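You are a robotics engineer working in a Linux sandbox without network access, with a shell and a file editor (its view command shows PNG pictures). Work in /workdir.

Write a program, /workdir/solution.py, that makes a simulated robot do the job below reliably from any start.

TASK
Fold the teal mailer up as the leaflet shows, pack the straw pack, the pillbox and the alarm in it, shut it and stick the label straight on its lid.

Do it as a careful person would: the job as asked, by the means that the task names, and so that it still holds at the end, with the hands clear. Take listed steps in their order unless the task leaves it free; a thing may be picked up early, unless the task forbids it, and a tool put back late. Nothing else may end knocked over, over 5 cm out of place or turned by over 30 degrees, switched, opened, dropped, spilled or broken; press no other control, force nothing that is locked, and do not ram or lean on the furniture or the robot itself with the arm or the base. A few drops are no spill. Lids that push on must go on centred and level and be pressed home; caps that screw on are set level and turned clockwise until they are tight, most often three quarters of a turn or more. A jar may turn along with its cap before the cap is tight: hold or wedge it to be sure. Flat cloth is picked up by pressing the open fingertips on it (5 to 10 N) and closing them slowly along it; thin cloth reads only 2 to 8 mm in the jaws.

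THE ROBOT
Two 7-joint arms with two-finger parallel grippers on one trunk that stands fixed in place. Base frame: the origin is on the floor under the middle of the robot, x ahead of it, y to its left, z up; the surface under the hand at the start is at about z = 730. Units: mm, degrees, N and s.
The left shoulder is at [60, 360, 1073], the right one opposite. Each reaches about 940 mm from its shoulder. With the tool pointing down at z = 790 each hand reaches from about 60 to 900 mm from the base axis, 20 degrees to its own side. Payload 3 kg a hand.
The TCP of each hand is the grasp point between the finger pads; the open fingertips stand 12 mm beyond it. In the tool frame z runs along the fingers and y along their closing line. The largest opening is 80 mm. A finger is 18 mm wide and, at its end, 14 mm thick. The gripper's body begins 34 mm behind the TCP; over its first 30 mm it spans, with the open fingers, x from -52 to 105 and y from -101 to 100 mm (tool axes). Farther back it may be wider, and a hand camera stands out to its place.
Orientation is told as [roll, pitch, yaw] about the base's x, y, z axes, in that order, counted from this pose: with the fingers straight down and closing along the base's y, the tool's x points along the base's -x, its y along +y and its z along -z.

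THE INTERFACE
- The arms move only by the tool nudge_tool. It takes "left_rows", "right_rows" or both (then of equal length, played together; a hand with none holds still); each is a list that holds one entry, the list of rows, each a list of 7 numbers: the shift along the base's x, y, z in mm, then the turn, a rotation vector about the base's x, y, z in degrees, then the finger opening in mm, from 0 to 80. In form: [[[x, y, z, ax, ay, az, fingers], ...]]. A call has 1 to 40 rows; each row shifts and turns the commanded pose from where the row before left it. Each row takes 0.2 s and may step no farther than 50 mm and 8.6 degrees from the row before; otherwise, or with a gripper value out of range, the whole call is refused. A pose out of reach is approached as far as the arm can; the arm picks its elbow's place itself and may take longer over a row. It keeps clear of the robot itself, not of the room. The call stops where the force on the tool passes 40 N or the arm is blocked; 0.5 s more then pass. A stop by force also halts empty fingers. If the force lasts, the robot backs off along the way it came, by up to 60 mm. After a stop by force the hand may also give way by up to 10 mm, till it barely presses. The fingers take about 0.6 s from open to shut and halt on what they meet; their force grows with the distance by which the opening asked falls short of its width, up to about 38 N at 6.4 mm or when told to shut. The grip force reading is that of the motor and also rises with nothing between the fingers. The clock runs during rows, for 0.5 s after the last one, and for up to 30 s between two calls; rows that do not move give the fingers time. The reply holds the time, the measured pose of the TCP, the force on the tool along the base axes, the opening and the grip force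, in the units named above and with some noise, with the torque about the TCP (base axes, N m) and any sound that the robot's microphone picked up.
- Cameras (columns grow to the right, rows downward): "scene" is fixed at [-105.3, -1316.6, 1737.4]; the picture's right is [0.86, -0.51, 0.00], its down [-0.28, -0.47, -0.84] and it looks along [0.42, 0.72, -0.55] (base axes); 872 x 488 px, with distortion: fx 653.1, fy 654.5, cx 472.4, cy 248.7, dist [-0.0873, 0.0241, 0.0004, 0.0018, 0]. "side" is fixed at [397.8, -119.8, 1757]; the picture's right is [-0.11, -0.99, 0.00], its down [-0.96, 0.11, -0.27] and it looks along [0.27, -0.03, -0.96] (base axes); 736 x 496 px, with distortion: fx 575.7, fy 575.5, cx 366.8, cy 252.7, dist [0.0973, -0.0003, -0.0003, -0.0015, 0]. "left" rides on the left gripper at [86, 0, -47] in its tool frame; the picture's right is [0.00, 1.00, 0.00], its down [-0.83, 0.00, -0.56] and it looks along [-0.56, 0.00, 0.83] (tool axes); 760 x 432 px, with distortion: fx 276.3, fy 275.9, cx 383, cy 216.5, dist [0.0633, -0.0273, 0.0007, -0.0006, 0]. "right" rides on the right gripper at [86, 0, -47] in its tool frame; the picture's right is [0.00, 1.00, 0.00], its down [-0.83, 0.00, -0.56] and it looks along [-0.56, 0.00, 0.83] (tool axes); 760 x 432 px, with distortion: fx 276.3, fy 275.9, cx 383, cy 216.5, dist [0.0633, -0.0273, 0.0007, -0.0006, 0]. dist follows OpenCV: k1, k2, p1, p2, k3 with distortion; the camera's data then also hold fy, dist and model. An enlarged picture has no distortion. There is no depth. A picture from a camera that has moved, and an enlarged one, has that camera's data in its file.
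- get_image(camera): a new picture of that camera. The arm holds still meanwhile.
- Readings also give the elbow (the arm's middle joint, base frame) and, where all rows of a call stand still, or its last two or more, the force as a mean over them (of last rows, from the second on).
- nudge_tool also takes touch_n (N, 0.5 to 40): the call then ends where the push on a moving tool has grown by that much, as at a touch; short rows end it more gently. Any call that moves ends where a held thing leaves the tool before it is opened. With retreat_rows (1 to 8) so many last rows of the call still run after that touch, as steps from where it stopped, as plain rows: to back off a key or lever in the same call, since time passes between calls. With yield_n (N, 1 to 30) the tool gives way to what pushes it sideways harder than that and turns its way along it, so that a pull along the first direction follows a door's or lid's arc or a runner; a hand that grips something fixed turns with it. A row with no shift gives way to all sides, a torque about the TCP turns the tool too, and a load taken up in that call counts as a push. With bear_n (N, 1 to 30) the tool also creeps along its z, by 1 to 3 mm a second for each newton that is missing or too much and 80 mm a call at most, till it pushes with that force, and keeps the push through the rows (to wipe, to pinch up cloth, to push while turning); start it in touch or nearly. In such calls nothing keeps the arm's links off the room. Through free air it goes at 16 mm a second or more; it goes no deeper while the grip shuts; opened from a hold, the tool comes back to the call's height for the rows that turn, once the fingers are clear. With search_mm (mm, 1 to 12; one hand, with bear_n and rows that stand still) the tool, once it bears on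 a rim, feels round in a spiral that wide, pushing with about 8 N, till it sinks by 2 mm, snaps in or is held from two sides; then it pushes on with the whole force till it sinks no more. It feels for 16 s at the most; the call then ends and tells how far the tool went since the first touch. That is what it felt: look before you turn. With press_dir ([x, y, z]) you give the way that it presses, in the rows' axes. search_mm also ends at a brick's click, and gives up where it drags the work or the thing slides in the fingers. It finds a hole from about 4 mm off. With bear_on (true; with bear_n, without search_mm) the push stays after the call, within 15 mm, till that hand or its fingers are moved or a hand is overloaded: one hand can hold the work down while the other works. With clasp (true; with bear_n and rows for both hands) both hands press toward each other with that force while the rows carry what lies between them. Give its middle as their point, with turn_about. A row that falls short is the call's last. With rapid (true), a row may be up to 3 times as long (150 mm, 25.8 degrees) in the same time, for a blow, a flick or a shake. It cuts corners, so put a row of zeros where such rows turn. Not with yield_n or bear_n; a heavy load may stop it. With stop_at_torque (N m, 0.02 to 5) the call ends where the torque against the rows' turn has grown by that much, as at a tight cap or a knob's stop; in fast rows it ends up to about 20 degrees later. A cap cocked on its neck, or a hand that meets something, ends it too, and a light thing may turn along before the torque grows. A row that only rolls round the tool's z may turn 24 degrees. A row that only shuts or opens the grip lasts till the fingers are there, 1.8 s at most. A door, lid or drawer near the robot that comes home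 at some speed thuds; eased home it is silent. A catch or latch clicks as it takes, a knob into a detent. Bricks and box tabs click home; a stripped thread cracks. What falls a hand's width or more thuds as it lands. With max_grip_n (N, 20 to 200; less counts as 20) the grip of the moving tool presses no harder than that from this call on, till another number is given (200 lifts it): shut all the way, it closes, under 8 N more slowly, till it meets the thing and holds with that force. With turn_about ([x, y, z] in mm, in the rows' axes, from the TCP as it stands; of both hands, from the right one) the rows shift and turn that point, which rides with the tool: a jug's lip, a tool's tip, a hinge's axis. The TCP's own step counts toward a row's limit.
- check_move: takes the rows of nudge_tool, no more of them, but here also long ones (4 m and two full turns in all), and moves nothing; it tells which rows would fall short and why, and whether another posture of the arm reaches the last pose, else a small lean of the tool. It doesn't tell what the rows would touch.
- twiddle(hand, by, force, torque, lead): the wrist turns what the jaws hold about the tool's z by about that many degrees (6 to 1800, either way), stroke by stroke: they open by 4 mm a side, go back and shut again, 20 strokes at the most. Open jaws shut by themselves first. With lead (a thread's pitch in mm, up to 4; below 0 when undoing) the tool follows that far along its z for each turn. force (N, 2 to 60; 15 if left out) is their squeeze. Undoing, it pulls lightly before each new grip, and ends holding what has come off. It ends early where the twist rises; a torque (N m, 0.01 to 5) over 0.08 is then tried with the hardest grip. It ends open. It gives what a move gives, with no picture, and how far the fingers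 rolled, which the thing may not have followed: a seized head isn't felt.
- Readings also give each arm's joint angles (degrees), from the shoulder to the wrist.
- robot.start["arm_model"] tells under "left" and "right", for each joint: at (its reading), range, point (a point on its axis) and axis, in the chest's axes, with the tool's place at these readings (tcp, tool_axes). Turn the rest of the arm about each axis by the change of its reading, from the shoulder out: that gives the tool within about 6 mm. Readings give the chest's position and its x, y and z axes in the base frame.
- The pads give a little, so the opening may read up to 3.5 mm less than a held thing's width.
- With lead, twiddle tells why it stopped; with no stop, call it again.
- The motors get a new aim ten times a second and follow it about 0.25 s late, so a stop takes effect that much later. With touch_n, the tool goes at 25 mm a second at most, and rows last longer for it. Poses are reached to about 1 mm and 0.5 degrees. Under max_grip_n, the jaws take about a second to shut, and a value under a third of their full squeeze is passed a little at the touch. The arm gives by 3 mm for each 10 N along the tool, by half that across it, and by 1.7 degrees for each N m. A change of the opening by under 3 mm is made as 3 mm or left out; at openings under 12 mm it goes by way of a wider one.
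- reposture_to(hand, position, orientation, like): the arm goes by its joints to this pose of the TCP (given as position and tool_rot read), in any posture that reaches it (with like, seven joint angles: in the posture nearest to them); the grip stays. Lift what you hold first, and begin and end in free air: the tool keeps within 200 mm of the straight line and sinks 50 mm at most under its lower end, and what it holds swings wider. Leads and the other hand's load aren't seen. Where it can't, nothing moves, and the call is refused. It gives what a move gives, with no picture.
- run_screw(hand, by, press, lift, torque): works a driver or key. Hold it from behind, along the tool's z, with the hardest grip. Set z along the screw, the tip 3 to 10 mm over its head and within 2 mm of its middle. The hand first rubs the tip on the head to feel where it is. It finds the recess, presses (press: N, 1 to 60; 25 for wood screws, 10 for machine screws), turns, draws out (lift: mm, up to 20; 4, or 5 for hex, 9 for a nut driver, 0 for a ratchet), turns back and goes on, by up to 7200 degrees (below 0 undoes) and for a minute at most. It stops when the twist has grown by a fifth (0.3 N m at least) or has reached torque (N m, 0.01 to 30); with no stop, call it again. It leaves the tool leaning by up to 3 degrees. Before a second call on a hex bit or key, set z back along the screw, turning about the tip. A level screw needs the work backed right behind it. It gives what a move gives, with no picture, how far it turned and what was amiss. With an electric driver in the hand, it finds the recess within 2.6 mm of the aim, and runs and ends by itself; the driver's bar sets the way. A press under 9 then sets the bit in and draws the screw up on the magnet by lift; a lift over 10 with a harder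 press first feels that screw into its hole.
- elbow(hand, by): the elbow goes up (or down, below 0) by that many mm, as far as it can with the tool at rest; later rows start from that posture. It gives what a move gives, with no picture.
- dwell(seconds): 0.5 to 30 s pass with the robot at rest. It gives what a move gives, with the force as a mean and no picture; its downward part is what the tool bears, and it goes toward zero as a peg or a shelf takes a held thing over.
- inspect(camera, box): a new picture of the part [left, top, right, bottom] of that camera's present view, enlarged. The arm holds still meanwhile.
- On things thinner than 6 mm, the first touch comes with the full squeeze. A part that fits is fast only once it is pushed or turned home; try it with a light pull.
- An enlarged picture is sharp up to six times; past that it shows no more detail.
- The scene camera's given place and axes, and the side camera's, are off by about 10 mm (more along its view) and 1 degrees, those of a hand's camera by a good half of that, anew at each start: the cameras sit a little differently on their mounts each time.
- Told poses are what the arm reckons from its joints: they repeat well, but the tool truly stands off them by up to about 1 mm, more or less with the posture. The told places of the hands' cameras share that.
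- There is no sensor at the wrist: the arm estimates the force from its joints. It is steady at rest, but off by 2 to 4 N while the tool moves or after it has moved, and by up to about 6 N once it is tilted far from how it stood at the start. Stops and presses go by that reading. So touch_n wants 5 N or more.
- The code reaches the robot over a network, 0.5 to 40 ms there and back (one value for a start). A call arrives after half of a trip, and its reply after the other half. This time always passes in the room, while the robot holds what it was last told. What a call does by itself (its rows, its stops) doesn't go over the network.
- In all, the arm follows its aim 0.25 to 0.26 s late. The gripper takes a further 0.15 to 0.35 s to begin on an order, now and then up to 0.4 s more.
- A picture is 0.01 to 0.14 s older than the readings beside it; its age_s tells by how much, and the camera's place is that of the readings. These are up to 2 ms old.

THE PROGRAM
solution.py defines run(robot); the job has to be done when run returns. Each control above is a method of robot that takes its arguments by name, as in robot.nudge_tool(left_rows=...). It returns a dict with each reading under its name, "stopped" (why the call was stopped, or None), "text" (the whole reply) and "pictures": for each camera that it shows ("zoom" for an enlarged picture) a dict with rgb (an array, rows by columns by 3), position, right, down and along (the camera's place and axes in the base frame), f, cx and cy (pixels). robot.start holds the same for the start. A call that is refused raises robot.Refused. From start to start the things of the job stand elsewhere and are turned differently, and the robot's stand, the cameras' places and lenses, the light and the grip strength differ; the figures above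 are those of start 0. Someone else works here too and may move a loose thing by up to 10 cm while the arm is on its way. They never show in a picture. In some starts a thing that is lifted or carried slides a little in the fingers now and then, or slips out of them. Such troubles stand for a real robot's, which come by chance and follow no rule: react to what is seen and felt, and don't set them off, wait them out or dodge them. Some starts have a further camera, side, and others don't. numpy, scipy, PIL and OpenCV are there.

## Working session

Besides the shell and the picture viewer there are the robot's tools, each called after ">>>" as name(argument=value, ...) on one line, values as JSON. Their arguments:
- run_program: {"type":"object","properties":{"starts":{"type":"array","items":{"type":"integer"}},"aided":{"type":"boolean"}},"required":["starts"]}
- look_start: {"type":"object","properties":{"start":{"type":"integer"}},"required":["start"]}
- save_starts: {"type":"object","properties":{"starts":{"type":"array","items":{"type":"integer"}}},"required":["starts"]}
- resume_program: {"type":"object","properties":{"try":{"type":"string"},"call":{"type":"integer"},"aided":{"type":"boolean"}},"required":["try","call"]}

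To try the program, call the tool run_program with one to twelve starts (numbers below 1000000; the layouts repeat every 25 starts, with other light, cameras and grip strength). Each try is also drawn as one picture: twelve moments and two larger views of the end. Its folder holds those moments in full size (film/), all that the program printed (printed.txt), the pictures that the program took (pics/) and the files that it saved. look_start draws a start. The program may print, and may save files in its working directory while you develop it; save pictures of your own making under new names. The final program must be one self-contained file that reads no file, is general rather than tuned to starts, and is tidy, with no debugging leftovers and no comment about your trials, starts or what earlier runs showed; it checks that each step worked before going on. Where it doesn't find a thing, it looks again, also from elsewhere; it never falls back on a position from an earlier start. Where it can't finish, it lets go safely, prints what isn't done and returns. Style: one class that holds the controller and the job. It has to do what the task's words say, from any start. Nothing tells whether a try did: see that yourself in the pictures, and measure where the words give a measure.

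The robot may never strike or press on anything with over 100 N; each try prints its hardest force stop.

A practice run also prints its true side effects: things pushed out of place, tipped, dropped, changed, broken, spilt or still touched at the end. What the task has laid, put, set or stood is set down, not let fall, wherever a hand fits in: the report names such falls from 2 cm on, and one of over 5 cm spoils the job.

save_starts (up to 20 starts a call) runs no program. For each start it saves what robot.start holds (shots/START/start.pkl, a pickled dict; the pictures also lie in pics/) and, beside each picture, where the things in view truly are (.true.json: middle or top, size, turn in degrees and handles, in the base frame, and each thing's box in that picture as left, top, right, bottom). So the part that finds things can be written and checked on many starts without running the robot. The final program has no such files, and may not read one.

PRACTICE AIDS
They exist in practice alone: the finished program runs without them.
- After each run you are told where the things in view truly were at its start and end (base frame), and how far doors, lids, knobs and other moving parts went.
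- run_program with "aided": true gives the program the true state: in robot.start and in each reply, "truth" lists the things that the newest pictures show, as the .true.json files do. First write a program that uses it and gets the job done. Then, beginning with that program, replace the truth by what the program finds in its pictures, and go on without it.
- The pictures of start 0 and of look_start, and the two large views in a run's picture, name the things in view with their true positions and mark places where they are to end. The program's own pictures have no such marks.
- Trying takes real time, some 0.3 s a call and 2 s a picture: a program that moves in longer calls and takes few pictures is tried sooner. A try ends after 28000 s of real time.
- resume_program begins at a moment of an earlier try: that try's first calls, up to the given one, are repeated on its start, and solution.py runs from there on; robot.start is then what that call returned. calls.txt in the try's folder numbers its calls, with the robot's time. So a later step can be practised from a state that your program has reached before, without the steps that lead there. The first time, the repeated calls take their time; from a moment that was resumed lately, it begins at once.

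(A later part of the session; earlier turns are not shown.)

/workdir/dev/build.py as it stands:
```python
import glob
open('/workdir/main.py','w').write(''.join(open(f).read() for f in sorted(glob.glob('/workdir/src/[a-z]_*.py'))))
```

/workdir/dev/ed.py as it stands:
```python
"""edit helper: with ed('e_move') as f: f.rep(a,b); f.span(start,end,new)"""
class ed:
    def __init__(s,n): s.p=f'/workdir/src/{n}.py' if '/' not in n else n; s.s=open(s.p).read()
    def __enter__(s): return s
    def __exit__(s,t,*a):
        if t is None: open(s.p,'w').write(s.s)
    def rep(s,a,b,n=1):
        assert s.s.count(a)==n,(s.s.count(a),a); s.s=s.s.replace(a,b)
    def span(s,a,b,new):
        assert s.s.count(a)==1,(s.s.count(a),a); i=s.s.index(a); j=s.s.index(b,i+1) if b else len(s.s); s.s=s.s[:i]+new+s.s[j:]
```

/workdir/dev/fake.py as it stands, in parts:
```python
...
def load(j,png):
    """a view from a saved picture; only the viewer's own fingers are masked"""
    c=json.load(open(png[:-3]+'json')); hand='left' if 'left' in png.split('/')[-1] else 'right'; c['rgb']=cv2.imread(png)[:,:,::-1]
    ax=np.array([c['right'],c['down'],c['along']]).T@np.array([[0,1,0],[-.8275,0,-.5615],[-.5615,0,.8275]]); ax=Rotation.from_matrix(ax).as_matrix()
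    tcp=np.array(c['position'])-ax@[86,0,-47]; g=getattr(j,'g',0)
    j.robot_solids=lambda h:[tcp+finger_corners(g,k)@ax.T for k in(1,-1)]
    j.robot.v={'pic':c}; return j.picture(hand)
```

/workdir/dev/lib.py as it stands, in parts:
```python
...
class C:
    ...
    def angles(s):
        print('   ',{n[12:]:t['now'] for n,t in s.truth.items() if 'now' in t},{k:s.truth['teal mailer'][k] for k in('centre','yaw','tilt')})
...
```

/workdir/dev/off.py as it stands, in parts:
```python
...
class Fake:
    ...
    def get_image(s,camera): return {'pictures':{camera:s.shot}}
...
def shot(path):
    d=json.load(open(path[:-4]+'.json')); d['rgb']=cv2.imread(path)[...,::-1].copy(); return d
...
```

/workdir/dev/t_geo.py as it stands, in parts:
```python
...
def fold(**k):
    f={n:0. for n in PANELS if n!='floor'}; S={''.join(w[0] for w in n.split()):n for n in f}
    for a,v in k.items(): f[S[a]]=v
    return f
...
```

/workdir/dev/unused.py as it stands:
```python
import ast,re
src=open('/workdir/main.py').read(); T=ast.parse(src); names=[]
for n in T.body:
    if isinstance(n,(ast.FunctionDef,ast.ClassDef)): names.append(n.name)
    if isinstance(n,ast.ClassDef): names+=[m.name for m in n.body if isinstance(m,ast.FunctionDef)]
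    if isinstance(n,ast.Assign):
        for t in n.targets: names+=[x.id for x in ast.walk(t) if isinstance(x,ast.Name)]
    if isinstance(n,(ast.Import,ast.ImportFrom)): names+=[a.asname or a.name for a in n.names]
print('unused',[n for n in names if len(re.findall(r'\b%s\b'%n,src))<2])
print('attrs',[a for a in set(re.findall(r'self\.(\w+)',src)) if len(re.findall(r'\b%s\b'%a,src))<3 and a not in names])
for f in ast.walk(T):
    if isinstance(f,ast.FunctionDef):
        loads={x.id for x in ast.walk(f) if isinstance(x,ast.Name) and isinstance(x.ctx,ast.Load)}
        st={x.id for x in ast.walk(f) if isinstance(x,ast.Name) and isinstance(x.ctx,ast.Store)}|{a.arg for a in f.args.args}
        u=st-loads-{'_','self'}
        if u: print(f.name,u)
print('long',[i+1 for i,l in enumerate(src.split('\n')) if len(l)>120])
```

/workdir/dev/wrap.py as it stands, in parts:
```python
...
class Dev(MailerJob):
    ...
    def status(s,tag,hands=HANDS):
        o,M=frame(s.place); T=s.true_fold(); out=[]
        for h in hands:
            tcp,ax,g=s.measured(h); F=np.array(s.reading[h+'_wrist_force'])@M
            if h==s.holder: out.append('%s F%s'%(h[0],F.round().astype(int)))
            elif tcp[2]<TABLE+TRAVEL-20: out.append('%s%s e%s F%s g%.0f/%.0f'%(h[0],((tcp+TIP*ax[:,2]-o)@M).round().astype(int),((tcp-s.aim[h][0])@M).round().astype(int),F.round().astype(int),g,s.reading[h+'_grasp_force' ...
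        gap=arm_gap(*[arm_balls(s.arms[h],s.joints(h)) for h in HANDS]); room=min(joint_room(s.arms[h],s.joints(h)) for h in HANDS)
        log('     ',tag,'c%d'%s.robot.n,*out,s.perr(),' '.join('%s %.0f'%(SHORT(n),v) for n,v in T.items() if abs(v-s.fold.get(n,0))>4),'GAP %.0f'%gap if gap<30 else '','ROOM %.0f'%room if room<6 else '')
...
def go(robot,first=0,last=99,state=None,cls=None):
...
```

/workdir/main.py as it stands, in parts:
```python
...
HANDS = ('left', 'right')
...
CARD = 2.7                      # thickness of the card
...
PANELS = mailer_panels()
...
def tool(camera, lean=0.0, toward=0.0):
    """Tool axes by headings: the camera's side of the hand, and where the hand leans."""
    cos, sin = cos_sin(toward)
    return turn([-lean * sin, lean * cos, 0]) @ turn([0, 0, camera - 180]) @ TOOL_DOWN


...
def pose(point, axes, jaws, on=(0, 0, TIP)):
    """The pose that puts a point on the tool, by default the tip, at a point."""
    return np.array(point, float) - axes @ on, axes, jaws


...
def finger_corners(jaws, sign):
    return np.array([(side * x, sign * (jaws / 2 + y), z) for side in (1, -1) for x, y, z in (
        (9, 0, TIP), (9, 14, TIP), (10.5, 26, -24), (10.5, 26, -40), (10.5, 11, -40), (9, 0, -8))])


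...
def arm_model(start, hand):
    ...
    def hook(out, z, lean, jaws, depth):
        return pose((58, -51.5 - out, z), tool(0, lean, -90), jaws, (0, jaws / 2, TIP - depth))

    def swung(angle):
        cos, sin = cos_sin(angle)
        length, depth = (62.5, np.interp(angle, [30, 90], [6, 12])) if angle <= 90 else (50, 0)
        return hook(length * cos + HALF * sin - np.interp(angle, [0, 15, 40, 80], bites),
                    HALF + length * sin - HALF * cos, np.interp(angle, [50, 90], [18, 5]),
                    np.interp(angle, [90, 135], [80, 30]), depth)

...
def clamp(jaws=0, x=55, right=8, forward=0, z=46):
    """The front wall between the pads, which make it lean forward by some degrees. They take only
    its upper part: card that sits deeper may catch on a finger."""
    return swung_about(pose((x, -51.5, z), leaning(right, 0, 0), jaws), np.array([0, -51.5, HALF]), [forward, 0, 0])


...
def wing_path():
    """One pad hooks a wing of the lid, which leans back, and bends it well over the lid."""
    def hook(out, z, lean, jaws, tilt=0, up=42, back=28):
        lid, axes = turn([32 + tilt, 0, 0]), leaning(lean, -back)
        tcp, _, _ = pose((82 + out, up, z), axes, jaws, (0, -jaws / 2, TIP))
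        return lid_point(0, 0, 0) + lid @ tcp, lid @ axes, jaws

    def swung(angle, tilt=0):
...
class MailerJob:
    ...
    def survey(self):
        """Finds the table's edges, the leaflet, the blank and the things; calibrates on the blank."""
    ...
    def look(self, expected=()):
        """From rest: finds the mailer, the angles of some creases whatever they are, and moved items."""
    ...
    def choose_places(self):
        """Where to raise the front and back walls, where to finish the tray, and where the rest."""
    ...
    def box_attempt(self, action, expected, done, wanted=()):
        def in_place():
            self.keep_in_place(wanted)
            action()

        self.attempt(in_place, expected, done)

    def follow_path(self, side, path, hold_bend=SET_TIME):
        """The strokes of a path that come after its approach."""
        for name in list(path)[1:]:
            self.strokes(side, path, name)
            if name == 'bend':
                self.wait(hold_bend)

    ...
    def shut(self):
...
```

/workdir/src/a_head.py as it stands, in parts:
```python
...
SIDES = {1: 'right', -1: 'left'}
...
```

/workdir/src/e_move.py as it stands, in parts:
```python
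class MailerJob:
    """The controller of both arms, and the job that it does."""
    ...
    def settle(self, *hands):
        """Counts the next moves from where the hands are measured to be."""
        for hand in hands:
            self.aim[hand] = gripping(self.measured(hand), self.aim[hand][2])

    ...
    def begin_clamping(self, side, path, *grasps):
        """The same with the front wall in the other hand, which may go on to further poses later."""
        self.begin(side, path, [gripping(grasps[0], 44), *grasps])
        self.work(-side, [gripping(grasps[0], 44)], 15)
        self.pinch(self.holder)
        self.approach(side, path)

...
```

```bash
cd /workdir; cat src/e_move.py
```

```text
class MailerJob:
    """The controller of both arms, and the job that it does."""

    def __init__(self, robot):
        self.robot = robot
        self.reading = robot.start
        self.arms = {hand: arm_model(robot.start, hand) for hand in HANDS}
        self.aim = {hand: self.measured(hand) for hand in HANDS}
        self.holder = None              # the hand that holds the mailer in place
        self.carrier = None             # the hand that carries an item or the label
        self.load = None                # the item that was picked up last: name, grip and width
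        self.pinching = {}              # the hands that have card in their fingers, and where they took it
        self.clicked = self.interrupted = False
        self.felt = {}                  # the height that each hand reads when it touches the table
        self.mounts = {hand: np.zeros(6) for hand in HANDS}
        self.gains = {}
        self.views = []                 # the newest views of the mailer
        self.place = None               # the mailer's x, y and yaw
        self.fold = {name: 0.0 for name in PANELS if name != 'floor'}
        self.bent = set()               # the creases that are no longer known to be flat
        self.edge = self.left_edge = self.leaflet = None
        self.things = {}                # the places of the label and of the items still to be packed
        self.fallen = set()             # the items that have slipped from the fingers
        self.fixtures = None            # points on the leaflet and the feeder
        self.wall_place = self.tray_place = self.lid_place = None
        self.stack = CARD               # the height of what is packed

    # ------------------------------------------------------------------------ moving

    def measured(self, hand):
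        axes = Rotation.from_euler('xyz', self.reading[f'{hand}_tool_rot'], degrees=True).as_matrix()
        jaws = float(np.clip(self.reading[f'{hand}_gripper_width'], 0, 80))
        return np.array(self.reading[f'{hand}_position'], float), axes @ TOOL_DOWN, jaws

    def joints(self, hand):
        return np.array(self.reading[f'{hand}_joint angles'], float)

    def settle(self, *hands):
        """Counts the next moves from where the hands are measured to be."""
        for hand in hands:
            self.aim[hand] = gripping(self.measured(hand), self.aim[hand][2])

    def order(self, control, **arguments):
        """Runs a control and keeps its readings; if it is refused, takes new ones and gives the reason."""
        try:
            self.reading = control(**arguments)
        except self.robot.Refused as refusal:
            self.reading = self.robot.dwell(seconds=0.5)
            return str(refusal)
        return None

    def play(self, steps, **options):
        """Sends one call; gives the reason if it was stopped or fell short."""
        rows = {hand: [] for hand in steps[0]}
        for step in steps:
            for hand, (tcp, axes, jaws) in step.items():
                start, start_axes, _ = self.aim[hand]
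                rows[hand].append([float(value) for value in (*tcp - start, *turn_between(start_axes, axes), jaws)])
            self.aim.update(step)
        refusal = self.order(self.robot.nudge_tool, **{f'{hand}_rows': [rows[hand]] for hand in rows}, **options)
        self.clicked |= 'click' in self.reading['text']
        reason = (refusal or self.reading['stopped']
                  or next((key for key in self.reading if 'out of reach' in key), None))
        if reason:
            self.settle(*rows)
        return reason

    def move(self, paths, speed=40, spin=8, **options):
        """Takes one or both hands along their paths; raises if something is in the way."""
        steps, resumed = divided(self.aim, paths, speed, spin), 0
        while steps:
            sent, steps = steps[:40], steps[40:]
            reason = self.play(sent, **options)
            if not reason:
                continue
            offsets = [max(np.linalg.norm(tcp - self.aim[hand][0])
                           + 2 * np.linalg.norm(turn_between(axes, self.aim[hand][1]))
                           for hand, (tcp, axes, _) in step.items()) for step in sent]
            reached = int(np.argmin(offsets))
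            if 'out of reach' in reason and offsets[-1] < 12:
                continue
            harmless = any(words in reason for words in ('near the other arm', 'left the tool', 'broke the call off'))
            if resumed == 3 or not harmless or any(map(self.lost_card, self.pinching)):
                raise RuntimeError(reason)
            resumed += 1
            steps = sent[min(reached + 1, len(sent) - 1):] + steps
            steps = divided(self.aim, {hand: [step[hand] for step in steps] for hand in paths}, speed + 1, 8.5)

    def feel(self, hand, poses, speed=4, spin=8, **options):
        """A short move that may well end early, at a touch; tells whether it did."""
        return bool(self.play(divided(self.aim, {hand: poses}, speed, spin), **options))

    def work(self, side, poses, speed=30, spin=8, **options):
        """Takes the hand of one side through poses in the mailer's frame."""
        self.move({SIDES[side]: posed(self.place, poses, side)}, speed, spin, **options)

    def strokes(self, side, path, *names):
        for name in names:
            self.work(side, *path[name])

    def shift(self, hand, height, speed=25):
        self.move({hand: [lifted(self.aim[hand], height)]}, speed)

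    def set_jaws(self, hand, jaws):
        self.move({hand: [gripping(self.aim[hand], jaws)] * 4})

    def wait(self, seconds):
        self.order(self.robot.dwell, seconds=seconds)

    def bear(self, hand, force, rows=6, keep=False):
        """Presses straight down with a force, and keeps that up afterward if asked to."""
        for _ in range(3):
            stopped = self.play([{hand: self.aim[hand]}] * rows, bear_n=force, bear_on=keep,
                                press_dir=[0.0, 0.0, -1.0])
            self.settle(hand)
            if not stopped:
                self.aim[hand] = lifted(self.aim[hand], -GIVE * force)
                return

    def press(self, side, touch, force, keep=False):
        """Comes down to the pose in which the hand touches something, and presses on that."""
        self.work(side, [lifted(touch, 14)], 25)
        self.settle(SIDES[side])
        self.work(side, [lifted(touch, 4)], 4)
        self.feel(SIDES[side], posed(self.place, [lifted(touch, -2.2)], side), 1.3)
        self.bear(SIDES[side], force, keep=keep)

    def touch_table(self, *hands):
        """Sets fingertips lightly on the table, and counts their heights from it as it is felt."""
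        for _ in range(2):
            if not self.play(divided(self.aim, {hand: [tip_at(self.aim[hand], -2.6)] for hand in hands}, 0.7, 8)):
                break
        for hand in hands:
            felt = self.measured(hand)[0][2] - TABLE - TIP
            if felt > 1.7:
                raise RuntimeError('the fingertips came down on something')
            self.felt[hand] = felt if felt > -1.3 else 0.3          # nothing is felt beyond the table's edge
            self.aim[hand] = lifted(self.aim[hand], -self.felt[hand])

    def trim_heights(self):
        """Makes up for most of what the hands are measured to stand over or under their aims."""
        for hand in HANDS:
            error = self.measured(hand)[0][2] - self.felt[hand] - self.aim[hand][0][2]
            self.aim[hand] = lifted(self.aim[hand], 0.6 * error)

    def posture_costs(self, hand, postures, path):
        """Follows a path from each of some postures: what that costs, and the arm's balls on the way."""
        arm = self.arms[hand]
        passed = follow(arm, postures, path)
        balls = arm_balls(arm, passed)
        points = np.vstack([self.fixtures[::3], mailer_points(self.place, self.fold, ('lid', 'tuck flap'))])
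        forearm = balls[:, :, FOREARM]
        apart = cdist(forearm.reshape(-1, 3), points).min(1).reshape(forearm.shape[:3])
        clear = (np.minimum(apart, forearm[..., 2] - TABLE) - BALL_RADII[FOREARM]).min((0, 2))
        elbows = (balls[:, :, 0] - arm['points'][0]) * [1, -arm['sign'], 1]
        unsure = shortfall(np.abs(passed[..., 1]), 20) * cos_sin(passed[..., 2])[1] ** 4     # the elbow may tip over
        costs = (8 * shortfall(joint_room(arm, passed).min(0), 12) + 4 * shortfall(clear, 30) + 3 * unsure.max(0)
                 + 3 * shortfall(passed[..., 5].min(0), 8) + 0.1 * np.abs(passed[..., 4]).max(0)
                 + 0.5 * shortfall(elbows[..., 1].min(0), -130) + 0.1 * shortfall(elbows[..., 2].min(0), 150)
                 + 0.05 * np.abs(passed[-1, :, 2]))
        return costs, balls

    def reposture(self, hand, goal, posture):
        """Goes to a pose by the joints; tells whether the arm found a way."""
        turned = Rotation.from_matrix(goal[1] @ TOOL_DOWN).as_euler('xyz', degrees=True)
        refusal = self.order(self.robot.reposture_to, hand=hand, position=goal[0].tolist(),
                             orientation=turned.tolist(), like=posture.tolist())
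        self.settle(hand)
        return not refusal

    def swing_elbow(self, hand, chain, now, best):
        goal, numbers = self.aim[hand], np.linspace(now, best, (abs(best - now) + 5) // 6 + 1)[1:]
        return all(self.reposture(hand, goal, chain[round(number)]) for number in numbers)

    def unwind(self, hand):
        """Stands the upper arm upright and turns it half round if the shoulder has wound itself up."""
        chain, now = elbow_swings(self.arms[hand], self.joints(hand))
        upright = np.abs(chain[:, 1]).argmin()
        swivel, tilt, twist, *rest = chain[upright]
        if abs(twist) > 100 and self.swing_elbow(hand, chain, now, upright):
            half = 180 * np.sign(twist)
            self.reposture(hand, self.aim[hand], np.r_[swivel + half, -tilt, twist - half, rest])

    def arrange(self, paths):
        """Swings the elbows to where both arms can follow their paths, clear of each other."""
        if not self.carrier:
            self.move({hand: [(np.maximum(tcp, [ELBOW_ROOM, -np.inf, 0]), axes, jaws)]
                       for hand, (tcp, axes, jaws) in self.aim.items()})
            for hand in HANDS:
                self.unwind(hand)
        steps = divided(self.aim, paths, 60, 20)
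        swings = [elbow_swings(self.arms[hand], self.joints(hand)) for hand in HANDS]
        costs, balls = [], []
        for hand, (chain, now) in zip(HANDS, swings):
            cost, passed = self.posture_costs(hand, chain, [step[hand] for step in steps])
            costs.append(cost + 4 * (np.arange(len(chain)) != now))
            balls.append(passed)
        gaps = np.min([arm_gap(left[:, None], right) for left, right in zip(*balls)], 0)
        total = crowding(gaps) + costs[0][:, None] + costs[1]
        for hand, (chain, now), best in zip(HANDS, swings, np.unravel_index(total.argmin(), total.shape)):
            self.swing_elbow(hand, chain, now, best)

    def jump(self, hand, path):
        """Goes by the joints to a path's first pose, in the posture that suits the path best."""
        arm, other = self.arms[hand], HANDS[hand == 'left']
        postures = postures_for(arm, *path[0][:2], self.joints(hand), 200)
        if len(postures):
            costs, balls = self.posture_costs(hand, postures, path)
            costs += crowding(arm_gap(balls, arm_balls(self.arms[other], self.joints(other))).min(0))
            costs += 0.1 * np.abs(postures - self.joints(hand))[:, :5].sum(1)
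            if any(self.reposture(hand, path[0], posture) for posture in postures[costs.argsort()[:24:4]]):
                return
        raise RuntimeError(f'the {hand} arm finds no way there')

    def over(self, start):
        """The pose straight above one, in which the hand is clear of all of the mailer."""
        return overhead(start, max(60, self.mailer()[:, 2].max() - TABLE + 32))

    def way_out(self, hand, start):
        """The poses by which a hand rises clear of the mailer, drawing off toward its own side."""
        return [lifted(start, 45), moved(self.over(lifted(start, 45)), (0, -50 * self.arms[hand]['sign'], 0))]

    def begin(self, side, path, grasps):
        """From rest: brings the other hand over its grasp on the mailer, both arms well arranged."""
        worker, self.holder = SIDES[side], SIDES[-side]
        rest, poses = self.rests(rest=ASIDE)[worker], posed(self.place, poses_of(path), side)
        poses = [self.over(poses[0]), *poses, self.over(poses[-1]), rest]
        grasps = posed(self.place, grasps, -side)
        way_in = self.way_out(self.holder, lifted(grasps[0], 15))[::-1]
        self.arrange({worker: [rest] * (len(grasps) + 2) + poses + [rest] * 2,
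                      self.holder: way_in + grasps + grasps[-1:] * len(poses) + way_in[::-1]})
        self.move({worker: [rest] * 2, self.holder: way_in}, 35)

    def begin_holding(self, side, path, hold):
        """Holds the mailer down with the other hand, and brings this one to the start of its path."""
        touch, force = HOLDS[hold]
        self.begin(side, path, [touch])
        self.press(-side, touch, force, keep=True)
        self.approach(side, path)

    def begin_clamping(self, side, path, *grasps):
        """The same with the front wall in the other hand, which may go on to further poses later."""
        self.begin(side, path, [gripping(grasps[0], 44), *grasps])
        self.work(-side, [gripping(grasps[0], 44)], 15)
        self.pinch(self.holder)
        self.approach(side, path)

    def approach(self, side, path):
        poses, speed, spin = path['approach']
        self.move({SIDES[side]: [self.over(*posed(self.place, poses[:1], side))]}, 35)
        self.work(side, poses, speed, spin)

    def travel(self, hand, goal, speed=30):
        """Goes to a pose, no higher over the table than the mailer and the fixtures require."""
        around = np.vstack([self.fixtures, self.mailer()])
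        for height in (45, 90, 135, 190, TRAVEL + 20):
            path = [overhead(self.aim[hand], height), overhead(goal, height)]
            passed = [step[hand] for step in divided({hand: path[0]}, {hand: path}, 20, 8)]
            ends = box_gap(LOADED_BOXES, [self.aim[hand], goal], around)
            if box_gap(LOADED_BOXES, passed, around) > min(18, ends - 2):
                break
        self.move({hand: path + [goal]}, speed)

    def way_round(self, hand, goal, postures):
        """If a hand is or will be turned far: poses high up that turn it the way its wrist has room for."""
        ends = overhead(self.aim[hand]), overhead(goal)
        first, last = (heading(hand, axes) for _, axes, _ in ends)
        if max(abs(first), abs(last)) < 110:
            return []
        spot = np.r_[560, self.rests(rest=ASIDE)[hand][0][1:]]
        return min((winding(*ends, spot, last - first - full) for full in (0, 360 * np.sign(last - first))),
                   key=lambda way: self.posture_costs(hand, postures, way + [goal])[0].min())

    def prepare(self, goal):
        """Gets the left arm ready to travel to a pose: has the other one stand aside, places its elbow,
        and turns its wrist if that goes far."""
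        if self.carrier:
            way = self.way_round('left', goal, self.joints('left')[None])
        else:
            aside = moved(self.aim['right'], (0, min(0, goal[0][1] - 320 - self.aim['right'][0][1]), 0))
            self.move({'left': [overhead(self.aim['left'])], 'right': [aside]})
            way = self.way_round('left', goal, elbow_swings(self.arms['left'], self.joints('left'))[0])
            path = way + [overhead(goal), goal]
            self.arrange({'left': path, 'right': [aside] * len(path)})
        self.move({'left': way}, 25)

    def rests(self, aside=0, place=None, rest=REST):
        """Where the hands wait and look from: either side of the mailer, or moved aside from there."""
        x, y, _ = self.place if place is None else place
        station = (np.clip(x, 440, 650) + aside, y, -90)
        return {hand: posed(station, [lifted(rest, abs(aside))], side)[0] for side, hand in SIDES.items()}

    def pinch(self, hand):
        self.set_jaws(hand, 0)
        self.pinching[hand] = self.aim[hand]
        if self.lost_card(hand):
            raise RuntimeError('the card is not in the fingers')

    def lost_card(self, hand):
        return self.aim[hand][2] == 0 and self.measured(hand)[2] < CARD / 2

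    def unpinch(self, hand):
        """Lets go of the card; the hand that holds the mailer sets that down first."""
        if hand in self.pinching:
            taken = self.pinching.pop(hand)
            if hand == self.holder and not self.lost_card(hand):
                self.feel(hand, [taken], 6, 3)
            self.set_jaws(hand, min(80, self.measured(hand)[2] + 33))
            self.move({hand: [withdrawn(self.aim[hand], 45)]}, 15)

    def rise(self):
        """Takes both hands up clear of the mailer, the one that holds that last."""
        for hand in sorted(HANDS, key=lambda hand: hand == self.holder):
            self.unpinch(hand)
            if hand == self.holder:
                self.move({hand: self.way_out(hand, self.aim[hand])}, 30)
            elif self.over(self.aim[hand])[0][2] > self.aim[hand][0][2] + 20:
                self.move({hand: [self.over(self.aim[hand])]}, 30)
            if self.holder not in (None, hand):
                self.move({hand: [self.rests(rest=ASIDE)[hand]]})
        self.holder = None

    def rest(self, aside=0):
        """Brings the hands to where they wait; draws them apart if they are in each other's way."""
        for _ in range(4):
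            with suppress(RuntimeError):
                self.rise()
                for hand, rest in self.rests(aside).items():
                    self.move({hand: self.way_round(hand, rest, self.joints(hand)[None])}, 25)
                self.move({hand: [gripping(rest, 0 if hand == self.carrier else 80)]
                           for hand, rest in self.rests(aside).items()})
                self.settle(*HANDS)
                return
            for hand in sorted(HANDS, key=lambda hand: hand == self.holder):
                self.feel(hand, [moved(self.aim[hand], (0, -45 * self.arms[hand]['sign'], 40))], 12)
        raise RuntimeError('the hands cannot be drawn back')
```

```bash
cd /workdir/dev; cat > t_wings.py <<'E'
from off import *
import re
class Job(MailerJob):
    def __init__(s,run):
        s.run_name=run; s.robot=Fake(); s.mounts={h:np.zeros(6) for h in HANDS}; s.gains={}; s.fold={n:0.0 for n in PANELS if n!='floor'}; s.bent=set(); s.leaflet=None; s.things={}; s.fallen=set(); s.stack=CARD; s.place=None; s.edge=s.left_edge=None
        s.pics=sorted((int(os.path.basename(p)[:-4].split('_')[0]),p) for p in glob.glob('/workdir/runs/%s/pics/*.png'%run) if p.endswith(('left.png','right.png')) and not os.path.basename(p).startswith('000'))
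        s.k=0; s.aim={h:pose((0,0,0),tool(0),0) for h in HANDS}; s.jaws=0
    def move(s,*a,**k): pass
    def rest(s,aside=0):
        if aside: raise RuntimeError('x')
    def picture(s,hand):
        n,p=s.pics[s.k]; s.k+=1; assert hand in p
        sh=shot(p); s.robot.shot=sh
        A=np.array([sh['right'],sh['down'],sh['along']]); C=np.array([[0,1,0],[-.829,0,-.559],[-.559,0,.829]]); ax=Rotation.from_matrix(A.T@C).as_matrix(); tcp=np.array(sh['position'])-ax@[86,0,-47]
        s.robot_solids=lambda viewer:[tcp+finger_corners(s.jaws,sg)@ax.T for sg in (1,-1)]
        s.tcp=tcp
        return super().picture(hand)
    def fit_mailer(s,*a,**k):
        s.share=super().fit_mailer(*a,**k); return s.share
def rests(j):
    out=[]
    for k in range(len(j.pics)-1):
        if 'left' in j.pics[k][1] and 'right' in j.pics[k+1][1] and j.pics[k+1][0]==j.pics[k][0]+1:
            a,b=(json.load(open(j.pics[i][1][:-4]+'.json')) for i in (k,k+1))
            if abs(a['position'][2]-b['position'][2])<4 and abs(a['position'][0]-b['position'][0])<5: out.append((k,(np.array(a['position'])+b['position'])/2))
    return out
def prepared(run):
    j=Job(run); j.survey(); j.jaws=80; j.things={}; return j
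def at(j,k,mid,lid=-55):
    j.k=k; j.place=np.array([mid[0],mid[1],-90.])
    j.fold={n:90.0 for n in j.fold}; j.fold.update({'lid':lid,'tuck flap':70,'back wall':88})
    j.bent={'front wall','back wall','lid','tuck flap','left lid wing','right lid wing','left outer wall','right outer wall'}
    j.look({'left lid wing':92,'right lid wing':92,'lid':lid})
if __name__=='__main__':
  for run in sys.argv[1:]:
    j=prepared(run); R=rests(j)
    for k,mid in R[-12:]:
        try: at(j,k,mid)
        except RuntimeError: continue
        if j.fold['lid']<60 and j.fold['left lid wing']>50: print(run,j.pics[k][0],j.place,'share %.2f'%j.share,' '.join('%s %.0f'%(''.join(w[0] for w in n.split()),j.fold[n]) for n in sorted(j.bent)),flush=True)
E
export OMP_NUM_THREADS=1 OPENBLAS_NUM_THREADS=1; (time python t_wings.py 095_start1498 095_start1200) & python t_wings.py 095_start1227 095_start1254 > /tmp/w2.txt; wait; cat /tmp/w2.txt
```

```text
095_start1498 518 [476.2  -8.5 -90.4] share 0.94 bw 90 fw 90 llw 85 low 89 l -59 rlw 98 row 89 tf 70
095_start1498 539 [475.   -8.6 -90.3] share 0.93 bw 90 fw 90 llw 87 low 89 l -59 rlw 98 row 90 tf 71
095_start1498 564 [475.   -8.9 -90.3] share 0.94 bw 90 fw 90 llw 87 low 89 l -59 rlw 98 row 90 tf 70
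095_start1498 588 [474.9  -8.7 -90.3] share 0.93 bw 90 fw 90 llw 86 low 89 l -59 rlw 98 row 90 tf 70
095_start1498 624 [451.   -5.5 -76.5] share 0.70 bw 90 fw 91 llw 78 low 88 l 8 rlw 100 row 90 tf 69
095_start1498 639 [450.7  -6.  -76.2] share 0.71 bw 89 fw 91 llw 82 low 88 l 10 rlw 92 row 90 tf 69
095_start1498 656 [448.8  -6.8 -75.3] share 0.75 bw 90 fw 91 llw 79 low 88 l 7 rlw 112 row 90 tf 70
095_start1498 671 [448.3  -7.1 -74.7] share 0.74 bw 90 fw 91 llw 77 low 89 l 7 rlw 92 row 90 tf 70
095_start1498 687 [447.2  -7.6 -73.9] share 0.75 bw 90 fw 91 llw 77 low 88 l 7 rlw 106 row 90 tf 70
095_start1200 416 [500.9  60.1 -89.8] share 0.53 bw 86 fw 91 llw 148 low 90 l -11 rlw 148 row 88 tf 73
095_start1200 483 [500.3  58.4 -89.9] share 0.93 bw 89 fw 91 llw 95 low 89 l -61 rlw 97 row 88 tf 71
095_start1200 504 [499.8  58.3 -90. ] share 0.94 bw 89 fw 91 llw 94 low 89 l -60 rlw 99 row 88 tf 71
095_start1200 527 [499.8  58.1 -89.9] share 0.93 bw 90 fw 91 llw 96 low 89 l -60 rlw 97 row 88 tf 71
095_start1200 551 [499.8  58.1 -89.9] share 0.92 bw 89 fw 91 llw 96 low 89 l -60 rlw 96 row 88 tf 71
095_start1200 567 [500.2  55.6 -90. ] share 0.82 bw 89 fw 91 llw 92 low 90 l 10 rlw 105 row 89 tf 68
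095_start1227 475 [497.2  59.2 -91. ] share 0.93 bw 89 fw 90 llw 95 low 88 l -60 rlw 97 row 89 tf 69
095_start1227 496 [495.9  59.8 -90.8] share 0.95 bw 89 fw 90 llw 95 low 89 l -59 rlw 96 row 88 tf 69
095_start1227 525 [496.   59.9 -90.9] share 0.95 bw 89 fw 90 llw 96 low 89 l -59 rlw 96 row 89 tf 70
095_start1227 548 [496.2  60.  -90.9] share 0.95 bw 89 fw 90 llw 94 low 89 l -59 rlw 96 row 88 tf 69
095_start1227 564 [495.8  58.5 -90.8] share 0.83 bw 89 fw 91 llw 95 low 90 l 11 rlw 104 row 89 tf 67
095_start1254 351 [475.9  -0.6 -89.9] share 0.47 bw 87 fw 89 llw 146 low 96 l -13 rlw 12 row 88 tf 74
095_start1254 447 [476.4  -4.1 -90.2] share 0.95 bw 89 fw 90 llw 97 low 90 l -60 rlw 96 row 88 tf 70
095_start1254 468 [474.1  -3.7 -89.4] share 0.96 bw 89 fw 90 llw 97 low 89 l -59 rlw 96 row 88 tf 70
095_start1254 491 [474.4  -3.9 -89.4] share 0.95 bw 89 fw 90 llw 97 low 90 l -60 rlw 96 row 88 tf 70
095_start1254 513 [474.2  -3.8 -89.3] share 0.94 bw 89 fw 90 llw 97 low 89 l -59 rlw 95 row 88 tf 70
095_start1254 531 [474.2  -4.5 -89.3] share 0.82 bw 88 fw 91 llw 95 low 90 l 12 rlw 110 row 89 tf 67
real	0m35.205s
user	0m33.040s
sys	0m1.598s
```

```bash
cd /workdir; for d in runs/092_* runs/093_*; do echo -n "$d "; awk '/^STEP 11/{f=1} /^STEP 18/{f=0} f&&/look c/' $d/log.txt | grep -o 'l[a-z]* [-0-9]*/[-0-9?]*\|rlw [-0-9]*/[-0-9?]*' | grep -E '^(llw|rlw)' | tr '\n' ' ' | cut -c1-220; echo; done
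```

```text
runs/092_start209 rlw 94/91 rlw 94/91 llw 97/95 rlw 95/91 llw 96/95 rlw 95/91 llw 96/95 rlw 94/91 llw 97/95 rlw 96/91 llw 99/95 rlw 96/91 llw 99/95 

runs/092_start300 
runs/092_start301 rlw 97/92 rlw 96/92 llw 95/94 rlw 95/92 llw 95/93 rlw 95/92 llw 95/93 rlw 96/92 llw 94/93 rlw 97/92 llw 96/93 rlw 97/92 llw 96/93 

runs/092_start302 
runs/092_start303 rlw 95/94 rlw 94/94 llw 96/95 rlw 95/94 llw 96/95 rlw 94/94 llw 96/95 rlw 95/94 llw 95/95 rlw 97/94 llw 97/95 rlw 97/94 llw 97/94 

runs/092_start304 rlw 96/91 rlw 95/91 llw 94/92 rlw 96/91 llw 93/92 rlw 96/91 llw 93/92 rlw 96/91 llw 93/92 rlw 97/91 llw 95/92 rlw 97/91 llw 95/92 

runs/092_start305 rlw 95/94 rlw 95/94 llw 97/95 rlw 95/93 llw 97/95 rlw 95/93 llw 96/95 rlw 95/93 llw 96/94 rlw 97/93 llw 98/94 rlw 94/93 llw 96/94 

runs/092_start307 rlw 95/92 rlw 95/92 llw 97/95 rlw 95/92 llw 97/95 rlw 96/92 llw 97/95 rlw 95/92 llw 96/95 rlw 97/92 llw 98/95 rlw 97/92 llw 98/95 

runs/092_start312 rlw 99/96 rlw 98/96 llw 94/93 rlw 99/96 llw 92/93 rlw 98/96 llw 92/93 rlw 98/96 llw 92/93 rlw 100/96 llw 94/93 rlw 97/96 llw 92/93 

runs/092_start315 rlw 96/92 rlw 96/92 llw 96/94 rlw 95/92 llw 96/94 rlw 95/92 llw 96/94 rlw 96/92 llw 96/94 rlw 98/92 llw 97/94 rlw 98/92 llw 97/94 

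runs/092_start318 rlw 94/92 rlw 94/92 llw 97/95 rlw 94/92 llw 96/95 rlw 95/92 llw 96/94 rlw 94/92 llw 96/94 rlw 94/92 llw 96/94 rlw 96/92 llw 97/94 rlw 96/92 llw 97/94 

runs/092_start319 rlw 98/96 rlw 98/96 llw 94/92 rlw 98/96 llw 93/92 rlw 98/96 llw 93/92 rlw 98/96 llw 93/92 rlw 100/96 llw 95/92 rlw 98/96 llw 94/92 

runs/093_start300 rlw 98/94 rlw 97/94 llw 94/93 rlw 97/93 llw 94/93 rlw 97/93 llw 94/93 rlw 97/93 llw 94/93 rlw 98/93 llw 95/93 rlw 97/93 llw 94/93 

runs/093_start302 rlw 98/94 rlw 96/94 llw 93/91 rlw 96/94 llw 92/91 rlw 97/94 llw 92/91 rlw 96/94 llw 92/91 rlw 98/94 llw 93/91 rlw 98/94 llw 93/91 

runs/093_start304 rlw 93/92 rlw 95/91 llw 95/94 rlw 95/91 llw 95/94 rlw 95/91 llw 94/94 rlw 96/91 llw 94/94 rlw 98/91 llw 96/94 rlw 97/91 llw 95/94 

runs/093_start406 rlw 94/91 rlw 94/91 llw 96/94 rlw 94/91 llw 95/94 rlw 93/91 llw 96/94 rlw 94/91 llw 95/94 rlw 96/91 llw 97/94 rlw 96/91 llw 97/94 

runs/093_start410 rlw 98/94 rlw 98/94 llw 97/94 rlw 97/94 llw 96/94 rlw 98/94 llw 96/94 rlw 97/94 llw 96/94 rlw 99/94 llw 98/94 rlw 98/94 llw 97/94 

runs/093_start414 rlw 95/94 rlw 94/93 llw 99/93 rlw 95/93 llw 96/93 rlw 95/93 llw 95/93 rlw 95/93 llw 95/93 rlw 95/93 llw 95/93 rlw 97/93 llw 97/93 rlw 97/93 llw 97/93 

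runs/093_start416 rlw 97/96 rlw 97/96 llw 92/91 rlw 96/96 llw 91/90 rlw 97/96 llw 91/90 rlw 97/96 llw 91/90 rlw 98/96 llw 93/90 rlw 98/96 llw 93/90 

runs/093_start420 rlw 95/93 rlw 94/93 llw 97/94 rlw 95/93 llw 96/94 rlw 95/93 llw 96/94 rlw 95/93 llw 96/94 rlw 97/93 llw 99/94 rlw 97/93 llw 98/94 

runs/093_start421 rlw 96/94 rlw 96/94 llw 96/95 rlw 96/94 llw 96/95 rlw 96/94 llw 96/95 rlw 96/94 llw 96/95 rlw 98/94 llw 97/95 rlw 98/94 llw 97/95 

runs/093_start422 rlw 97/94 rlw 96/93 llw 95/95 rlw 96/93 llw 96/95 rlw 96/93 llw 96/95 rlw 97/93 llw 96/95 rlw 99/93 llw 98/95 rlw 99/93 llw 98/95 

runs/093_start423 rlw 96/96 rlw 97/96 llw 95/93 rlw 97/96 llw 94/93 rlw 97/96 llw 94/93 rlw 97/96 llw 94/93 rlw 98/96 llw 96/93 rlw 96/96 llw 93/93 

runs/093_start424 rlw 95/94 rlw 95/94 llw 97/94 rlw 96/94 llw 96/94 rlw 96/93 llw 96/94 rlw 95/93 llw 94/94 rlw 96/93 llw 95/94 rlw 97/93 llw 96/94 rlw 97/93 llw 96/94 
```

```bash
cd /workdir; grep -n get_image runs/095_start1498/calls.txt | sed -n '50,75p' | tr '\n' ';'; echo; sed -n '474,520p' runs/095_start1498/calls.txt | tr '\n' ';'; cat src/g_plan.py | sed -n 1,140p; ls shots
```

```text
390:390 891.6 s get_image;391:391 891.8 s get_image;405:405 917.0 s get_image;406:406 917.2 s get_image;428:428 970.5 s get_image;429:429 970.7 s get_image;449:449 1020.2 s get_image;450:450 1020.5 s get_image;468:468 1068.3 s get_image;469:469 1068.5 s get_image;473:473 1076.0 s get_image;475:475 1078.7 s get_image;481:481 1092.2 s get_image;482:482 1092.5 s get_image;489:489 1103.9 s get_image;490:490 1104.1 s get_image;497:497 1117.3 s get_image;499:499 1119.8 s get_image;505:505 1131.7 s get_image;506:506 1131.9 s get_image;513:513 1142.9 s get_image;514:514 1143.1 s get_image;520:520 1156.2 s get_image;522:522 1158.7 s get_image;528:528 1172.2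 s get_image;529:529 1172.4 s get_image;
474 1078.6 s nudge_tool;475 1078.7 s get_image;476 1080.5 s nudge_tool;477 1082.2 s nudge_tool;478 1084.1 s nudge_tool;479 1085.2 s nudge_tool;480 1092.2 s nudge_tool;481 1092.2 s get_image;482 1092.5 s get_image;483 1094.6 s nudge_tool;484 1096.8 s nudge_tool;485 1098.5 s nudge_tool;486 1101.5 s nudge_tool;487 1102.3 s nudge_tool;488 1103.9 s nudge_tool;489 1103.9 s get_image;490 1104.1 s get_image;491 1106.1 s nudge_tool;492 1107.6 s nudge_tool;493 1110.4 s reposture_to;494 1112.0 s reposture_to;495 1113.5 s reposture_to;496 1117.3 s nudge_tool;497 1117.3 s get_image;498 1119.8 s nudge_tool;499 1119.8 s get_image;500 1121.8 s nudge_tool;501 1123.5 s nudge_tool;502 1125.2 s nudge_tool;503 1126.3 s nudge_tool;504 1131.7 s nudge_tool;505 1131.7 s get_image;506 1131.9 s get_image;507 1134.0 s nudge_tool;508 1136.3 s nudge_tool;509 1137.8 s nudge_tool;510 1140.5 s nudge_tool;511 1141.4 s nudge_tool;512 1142.9 s nudge_tool;513 1142.9 s get_image;514 1143.1 s get_image;515 1146.6 s nudge_tool;516 1148.2 s nudge_tool;517 1150.6 s reposture_to;518 1152.6 s reposture_to;519 1156.2 s nudge_tool;520 1156.2 s get_image;
    # ------------------------------------------------------------------------ planning

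    def item_points(self, name):
        return block_points(self.things[name], THINGS[name][0])

    def in_way(self, sweep, margin=20):
        return [name for name in self.loose_items() if sweep_gap(sweep, self.item_points(name)) < margin]

    def sweep_cost(self, sweep):
        """High for coming near the leaflet or the feeder; low for items, which can be moved."""
        return 3 * max(0, 40 - sweep_gap(sweep, self.fixtures)) + 6 * len(self.in_way(sweep))

    def reach_cost(self, place, stage):
        return 3 * max(0, *(overreach(self.arms[hand], posed(place, stage[side], side)) + 10
                            for side, hand in SIDES.items()))

    def lid_sweep(self, place):
        return working(place, LID_STAGE) + sliding(TRAY_BOXES[1:], place, place)

    def tray_sweep(self, place):
        return working(place, TRAY_STAGE) + sliding(TRAY_BOXES, place, place)

    def wall_sweep(self, place):
        return (working(place, WALL_STAGE) + sliding(BLANK_BOXES, place, place)
                + sliding(TRAY_BOXES, place, self.tray_place))

    def whole_sweep(self, route):
        return (sliding(BLANK_BOXES, *route) + self.wall_sweep(self.wall_place)
                + self.tray_sweep(self.tray_place) + self.lid_sweep(self.lid_place))

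    def overhang(self, place):
        """How far the front wall juts out over the table's edge where it is hooked."""
        return self.edge - placed(place, (-49, -111))[0]

    def choose_places(self):
        """Where to raise the front and back walls, where to finish the tray, and where the rest."""
        def lid_cost(place):
            return (self.reach_cost(place, LID_STAGE) + self.sweep_cost(self.lid_sweep(place))
                    + 0.08 * abs(place[0] - 530) + 0.06 * abs(place[1]))

        def tray_cost(place):
            return (self.reach_cost(place, TRAY_STAGE) + self.sweep_cost(self.tray_sweep(place))
                    + 0.3 * shortfall(place[0], 540) + 0.06 * abs(place[1]) + 8 * any(place != self.lid_place))

        def wall_cost(place):
            cages = [{side: [caging(np.array([1, side * end]), 0, out=5)] for side in SIDES} for end in (1, -1)]
            return (self.reach_cost(place, WALL_STAGE) + self.sweep_cost(self.wall_sweep(place))
                    + min(self.reach_cost(place, cage) for cage in cages)
                    + 0.4 * (place[2] + 90) + 0.3 * abs(self.overhang(place) - 40)
                    + 0.03 * abs(place[1] - self.place[1]) + 0.03 * abs(place[1]))

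        places = [np.array([max(460, self.edge + 75) + x, y, -90])
                  for x in range(0, 101, 20) for y in range(-140, 161, 20)]
        self.lid_place = min(places, key=lid_cost)
        self.tray_place = min(places, key=tray_cost)
        places = [np.array([self.edge + x, y, yaw]) for x in range(40, 111, 10)
                  for y in range(-180, 161, 20) for yaw in range(-90, -49, 10)]
        self.wall_place = min((place for place in places if 30 <= self.overhang(place) <= 75
                               and blank_supported(place, self.edge)), key=wall_cost)

    def blank_route(self):
        """The places by which the blank gets to the table's edge: straight, or turning on the way."""
        def cost(route):
            legs = [offset_to(*leg) for leg in zip(route, route[1:])]
            passed = [place for leg in zip(route, route[1:]) for place in between(*leg)][3:]
            return (self.sweep_cost(sliding(BLANK_BOXES, *route)) + 8 * len(legs)
                    + sum(0.03 * np.hypot(x, y) for x, y, _ in legs)
                    + 20 * sum(not blank_supported(place, self.edge) for place in passed))

        start, goal = self.place, self.wall_place
        swing = offset_to(start, goal)[2]
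        routes = [[start, goal]] + [[start, np.array([self.edge + x, y, start[2] + part * swing]), goal]
                                    for x in range(70, 231, 40) for y in range(-160, 161, 40) for part in (0, 0.5, 1)]
        routes.sort(key=cost)
        return next((route for route in routes[:60] if all(map(self.can_push, route, route[1:]))), routes[0])

    def can_push(self, start, goal):
        way = between(start, goal)
        while len(way) > 1:
            count, _ = self.cage_plan(way)
            if count < min(4, len(way)):
                return False
            way = way[count - 1:]
        return True

    def cage_plan(self, way):
        """How many places of a way the hands can take the blank through; their corners and cameras."""
        def reach(hand, corner, camera):
            count, worst = 0, 0
            for place in way:
                step = posed(place, [caging(corner, camera, out=5)])
                turned, gap = abs(heading(hand, step[0][1])), box_gap(HAND_BOXES, step, self.fixtures)
                if (turned > 110 or gap < 10 or overreach(self.arms[hand], step) > 8
                        or (step[0][0][1] - place[1]) * self.arms[hand]['sign'] > -42):
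                    break
                count, worst = count + 1, max(worst, turned + 4 * shortfall(gap, 30))
            return count, -worst, camera

        plans = []
        for corner in np.array([(1, 1), (1, -1), (-1, 1), (-1, -1)]):
            corners = dict(zip(HANDS, (corner, -corner)))
            best = {hand: max(reach(hand, corners[hand], camera) for camera in (0, 90, 180, 270)) for hand in HANDS}
            long_lever = corner.prod() * (way[-1][2] - way[0][2]) < 0
            plans.append((min(best[hand][0] for hand in HANDS), long_lever,
                          {hand: (corners[hand], best[hand][2]) for hand in HANDS}))
        count, _, cage = max(plans, key=lambda plan: plan[:2])
        return count, cage

    def mailer(self, place=None):
        """Points on the mailer as it is folded now, by default where it is."""
        return mailer_points(self.place if place is None else place, self.fold)

    def open_mailer(self):
        """The same as it will stand to be packed."""
        return mailer_points(self.lid_place, {**dict.fromkeys(self.fold, 90), **OPEN})

    def grip_cost(self, place, grip, around, margin=6):
        """How badly the left hand gets at an item that lies at a place."""
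        poses = descent(place, grip)
        turned = abs(heading('left', poses[0][1]))
        return (6 * max(0, overreach(self.arms['left'], poses) + 2) + 0.05 * turned + max(0, turned - 125)
                + 4 * max(0, margin - box_gap(HAND_BOXES, poses, around)))

    def surroundings(self, name, *more):
        """Points on the fixtures and on the items other than one, with any that are given."""
        others = [self.item_points(other) for other in self.loose_items() if other != name]
        return np.vstack([self.fixtures, *others, *more])

    def best_grip(self, name, mailer):
        around, place = self.surroundings(name, mailer), self.things[name]

        def cost(way):
            swing = turn_between(self.aim['left'][1], posed(place, [way[0]])[0][1])
            return way[2] + self.grip_cost(place, way[0], around) + 0.03 * np.linalg.norm(swing)

        return min(grips_for(name), key=cost)

    def grip_room(self, name, mailer):
        """How near the hand comes to the mailer in the best grip on an item."""
0
1
10
11
12
13
14
15
16
17
18
19
2
20
21
22
23
24
3
4
5
6
7
8
9
```

>>> save_starts(starts=[1498])

```text
shots/1498: start.pkl, pics/000_scene.true.json, pics/000_right.true.json, pics/000_left.true.json, pics/000_side.true.json
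```

```bash
cd /workdir/dev; cat > e97.py <<'E'
from ed import ed
with ed('c_paths') as f:
    f.rep('''def wing_path():
    """One pad hooks a wing of the lid, which leans back, and bends it well over the lid."""''','''def wing_path(upright=False):
    """One pad hooks a wing of the lid, which leans back, and bends it well over the lid."""''')
    f.rep('''    return dict(approach=([hook(66, 70, 32, 80), hook(58, -22, 32, 80), hook(47, -22, 32, 80)], 20, 8),
                bend=([swung(*angles) for angles in bend], 6, 5),
                leave=([swung(135, -5), swung(110, -2), swung(85), hook(16, 44, 43, 40), hook(60, 90, 35, 40)], 12, 8))''',
'''    under = [hook(66, 70, 32, 80), hook(58, -22, 32, 80), hook(47, -22, 32, 80)]
    beside = [hook(60, 90, 35, 40), hook(16, 44, 43, 40)]
    return dict(approach=(beside if upright else under, 20, 8),
                bend=([swung(*angles) for angles in bend if angles[0] > 70 or not upright], 6, 5),
                leave=([swung(135, -5), swung(110, -2), swung(85)] + beside[::-1], 12, 8))''')
with ed('h_job') as f:
    f.rep('''        def action():
            self.begin_clamping(side, path, clamp(right=0))
            self.follow_path(side, path)

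        path, wing = wing_path(), f'{SIDES[side]} lid wing'
        self.box_attempt(action, {wing: 92, 'lid': self.fold['lid']}, lambda: self.fold[wing] > 75)''',
'''        """A wing must stay at least square to the lid, or it lands on the side wall when that is shut."""
        def action():
            path = wing_path(self.fold[wing] > 72)
            self.begin_clamping(side, path, clamp(right=0))
            self.follow_path(side, path)

        wing = f'{SIDES[side]} lid wing'
        self.box_attempt(action, {wing: 92, 'lid': self.fold['lid']}, lambda: self.fold[wing] > 89.5)''')
E
python e97.py && python build.py && python unused.py
cat > mkstate.py <<'E'
from t_wings import *
run='095_start1498'
start=pickle.load(open('/workdir/shots/1498/start.pkl','rb'))
j=Job(run); j.arms={h:arm_model(start,h) for h in HANDS}; j.survey(); j.choose_places(); j.jaws=80
print(j.things,j.lid_place,j.tray_place)
j.things={'label':j.things['label']}
R={j.pics[k][0]:(k,m) for k,m in rests(j)}
k,mid=R[498]
j.k=k; j.place=np.array([mid[0],mid[1],-90.])
j.fold={n:90.0 for n in j.fold}; j.fold.update({'lid':-58,'tuck flap':70,'back wall':88,'left lid wing':0.0})
j.bent={'front wall','back wall','lid','tuck flap','right lid wing'}
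j.look({'right lid wing':92,'lid':-58}); print(j.place,j.fold,j.share)
class R0: start=start
d=MailerJob(R0).__dict__
for k in d:
    if k in j.__dict__ and k not in('aim',): d[k]=j.__dict__[k]
for k in('robot','reading','views'): d.pop(k)
d['calls']=450; d['truth']={}
pickle.dump(d,open('/workdir/runs/%s/state_12.pkl'%run,'wb')); print(list(d))
E
export OMP_NUM_THREADS=1 OPENBLAS_NUM_THREADS=1; python mkstate.py; grep -n "^SET_TIME\|^THINGS" -A8 ../src/a_head.py | head -40; grep -n "wing" ../src/a_head.py
```

```text
unused ['__init__']
attrs []
long []
{'straw pack': array([527., 374.,  30.]), 'pillbox': array([619.8, 282. ,   8. ]), 'alarm': array([475.5, 248.5,  46.5]), 'label': array([ 483.2, -383.5,  -64. ])} [480   0 -90] [540 160 -90]
[475.9  -0.4 -89.6] {'front wall': np.float64(90.35353630113242), 'back wall': np.float64(90.12481064564969), 'lid': np.float64(-61.612737542292074), 'tuck flap': np.float64(69.99921061062186), 'right front ear': 90.0, 'right back ear': 90.0, 'right outer wall': 90.0, 'right wall top': 90.0, 'right inner wall': 90.0, 'right lid wing': np.float64(97.57946250527117), 'left front ear': 90.0, 'left back ear': 90.0, 'left outer wall': 90.0, 'left wall top': 90.0, 'left inner wall': 90.0, 'left lid wing': 0.0} 0.9261083743842364
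['arms', 'aim', 'holder', 'carrier', 'load', 'pinching', 'clicked', 'interrupted', 'felt', 'mounts', 'gains', 'place', 'fold', 'bent', 'edge', 'left_edge', 'leaflet', 'things', 'fallen', 'fixtures', 'wall_place', 'tray_place', 'lid_place', 'stack', 'calls', 'truth']
25:SET_TIME = 10                   # a crease that is held bent for so long springs back least
26-ELBOW_ROOM = 600.0              # with the hands so far ahead the elbows swing freely
27-GIVE = 0.35                     # how far an arm yields to each newton along its tool
28-TRAVEL = 250                    # fingertips at this height pass over the upright lid
29-
30-COLOURS = {'table': (140, 125, 97), 'pink': (165, 100, 120), 'red': (125, 40, 35),
31-           'orange': (150, 75, 32), 'yellow': (150, 120, 28), 'green': (45, 95, 48),
32-           'teal': (40, 88, 86), 'blue': (40, 63, 112), 'violet': (78, 45, 108),
33-           'grey': (80, 80, 77), 'white': (180, 177, 166), 'black': (42, 44, 46), 'shade': (38, 34, 26)}
--
40:THINGS = {'straw pack': ((130, 36, 0, 16), 'pink white', 'pink', 'table shade teal'),
41-          'pillbox': ((119, 32, 16, 16), 'red orange yellow green blue violet white', 'green blue violet',
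42-                      'table shade teal'),
43-          'alarm': ((62, 40, 9, 15), 'grey black red white', 'red pink', 'table shade teal'),
44-          'label': ((55, 80, 75, 75), 'white', 'white', 'grey black shade')}
45-# The colours by which each item shows against the one that is packed before it.
46-PACKED = {'straw pack': 'pink', 'pillbox': 'red orange yellow green blue violet white', 'alarm': 'grey'}
47-FEEDER = (120, 118, 0, 75)
48-ITEMS = ('straw pack', 'pillbox', 'alarm')
26:ELBOW_ROOM = 600.0              # with the hands so far ahead the elbows swing freely
167:    wing = [(82, 118), (91, 118.8), (98.5, 121.5), (109, 128), (121, 139.3), (128.5, 148.5),
183:                ('lid wing', 'lid', 82, wing)):
```

```bash
cd /workdir; cat > solution.py <<'E'
import sys; sys.path.insert(0,'/workdir/dev')
from wrap import *
class X(Dev):
    def run(s):
        s.settle(*HANDS); super().run()
    def wait(s,t):
        super().wait(t); s.robot.get_image(camera='side'); s.status('held')
def run(robot): go(robot,12,13,'095_start1498',X)
E
```

```text
(no output)
```

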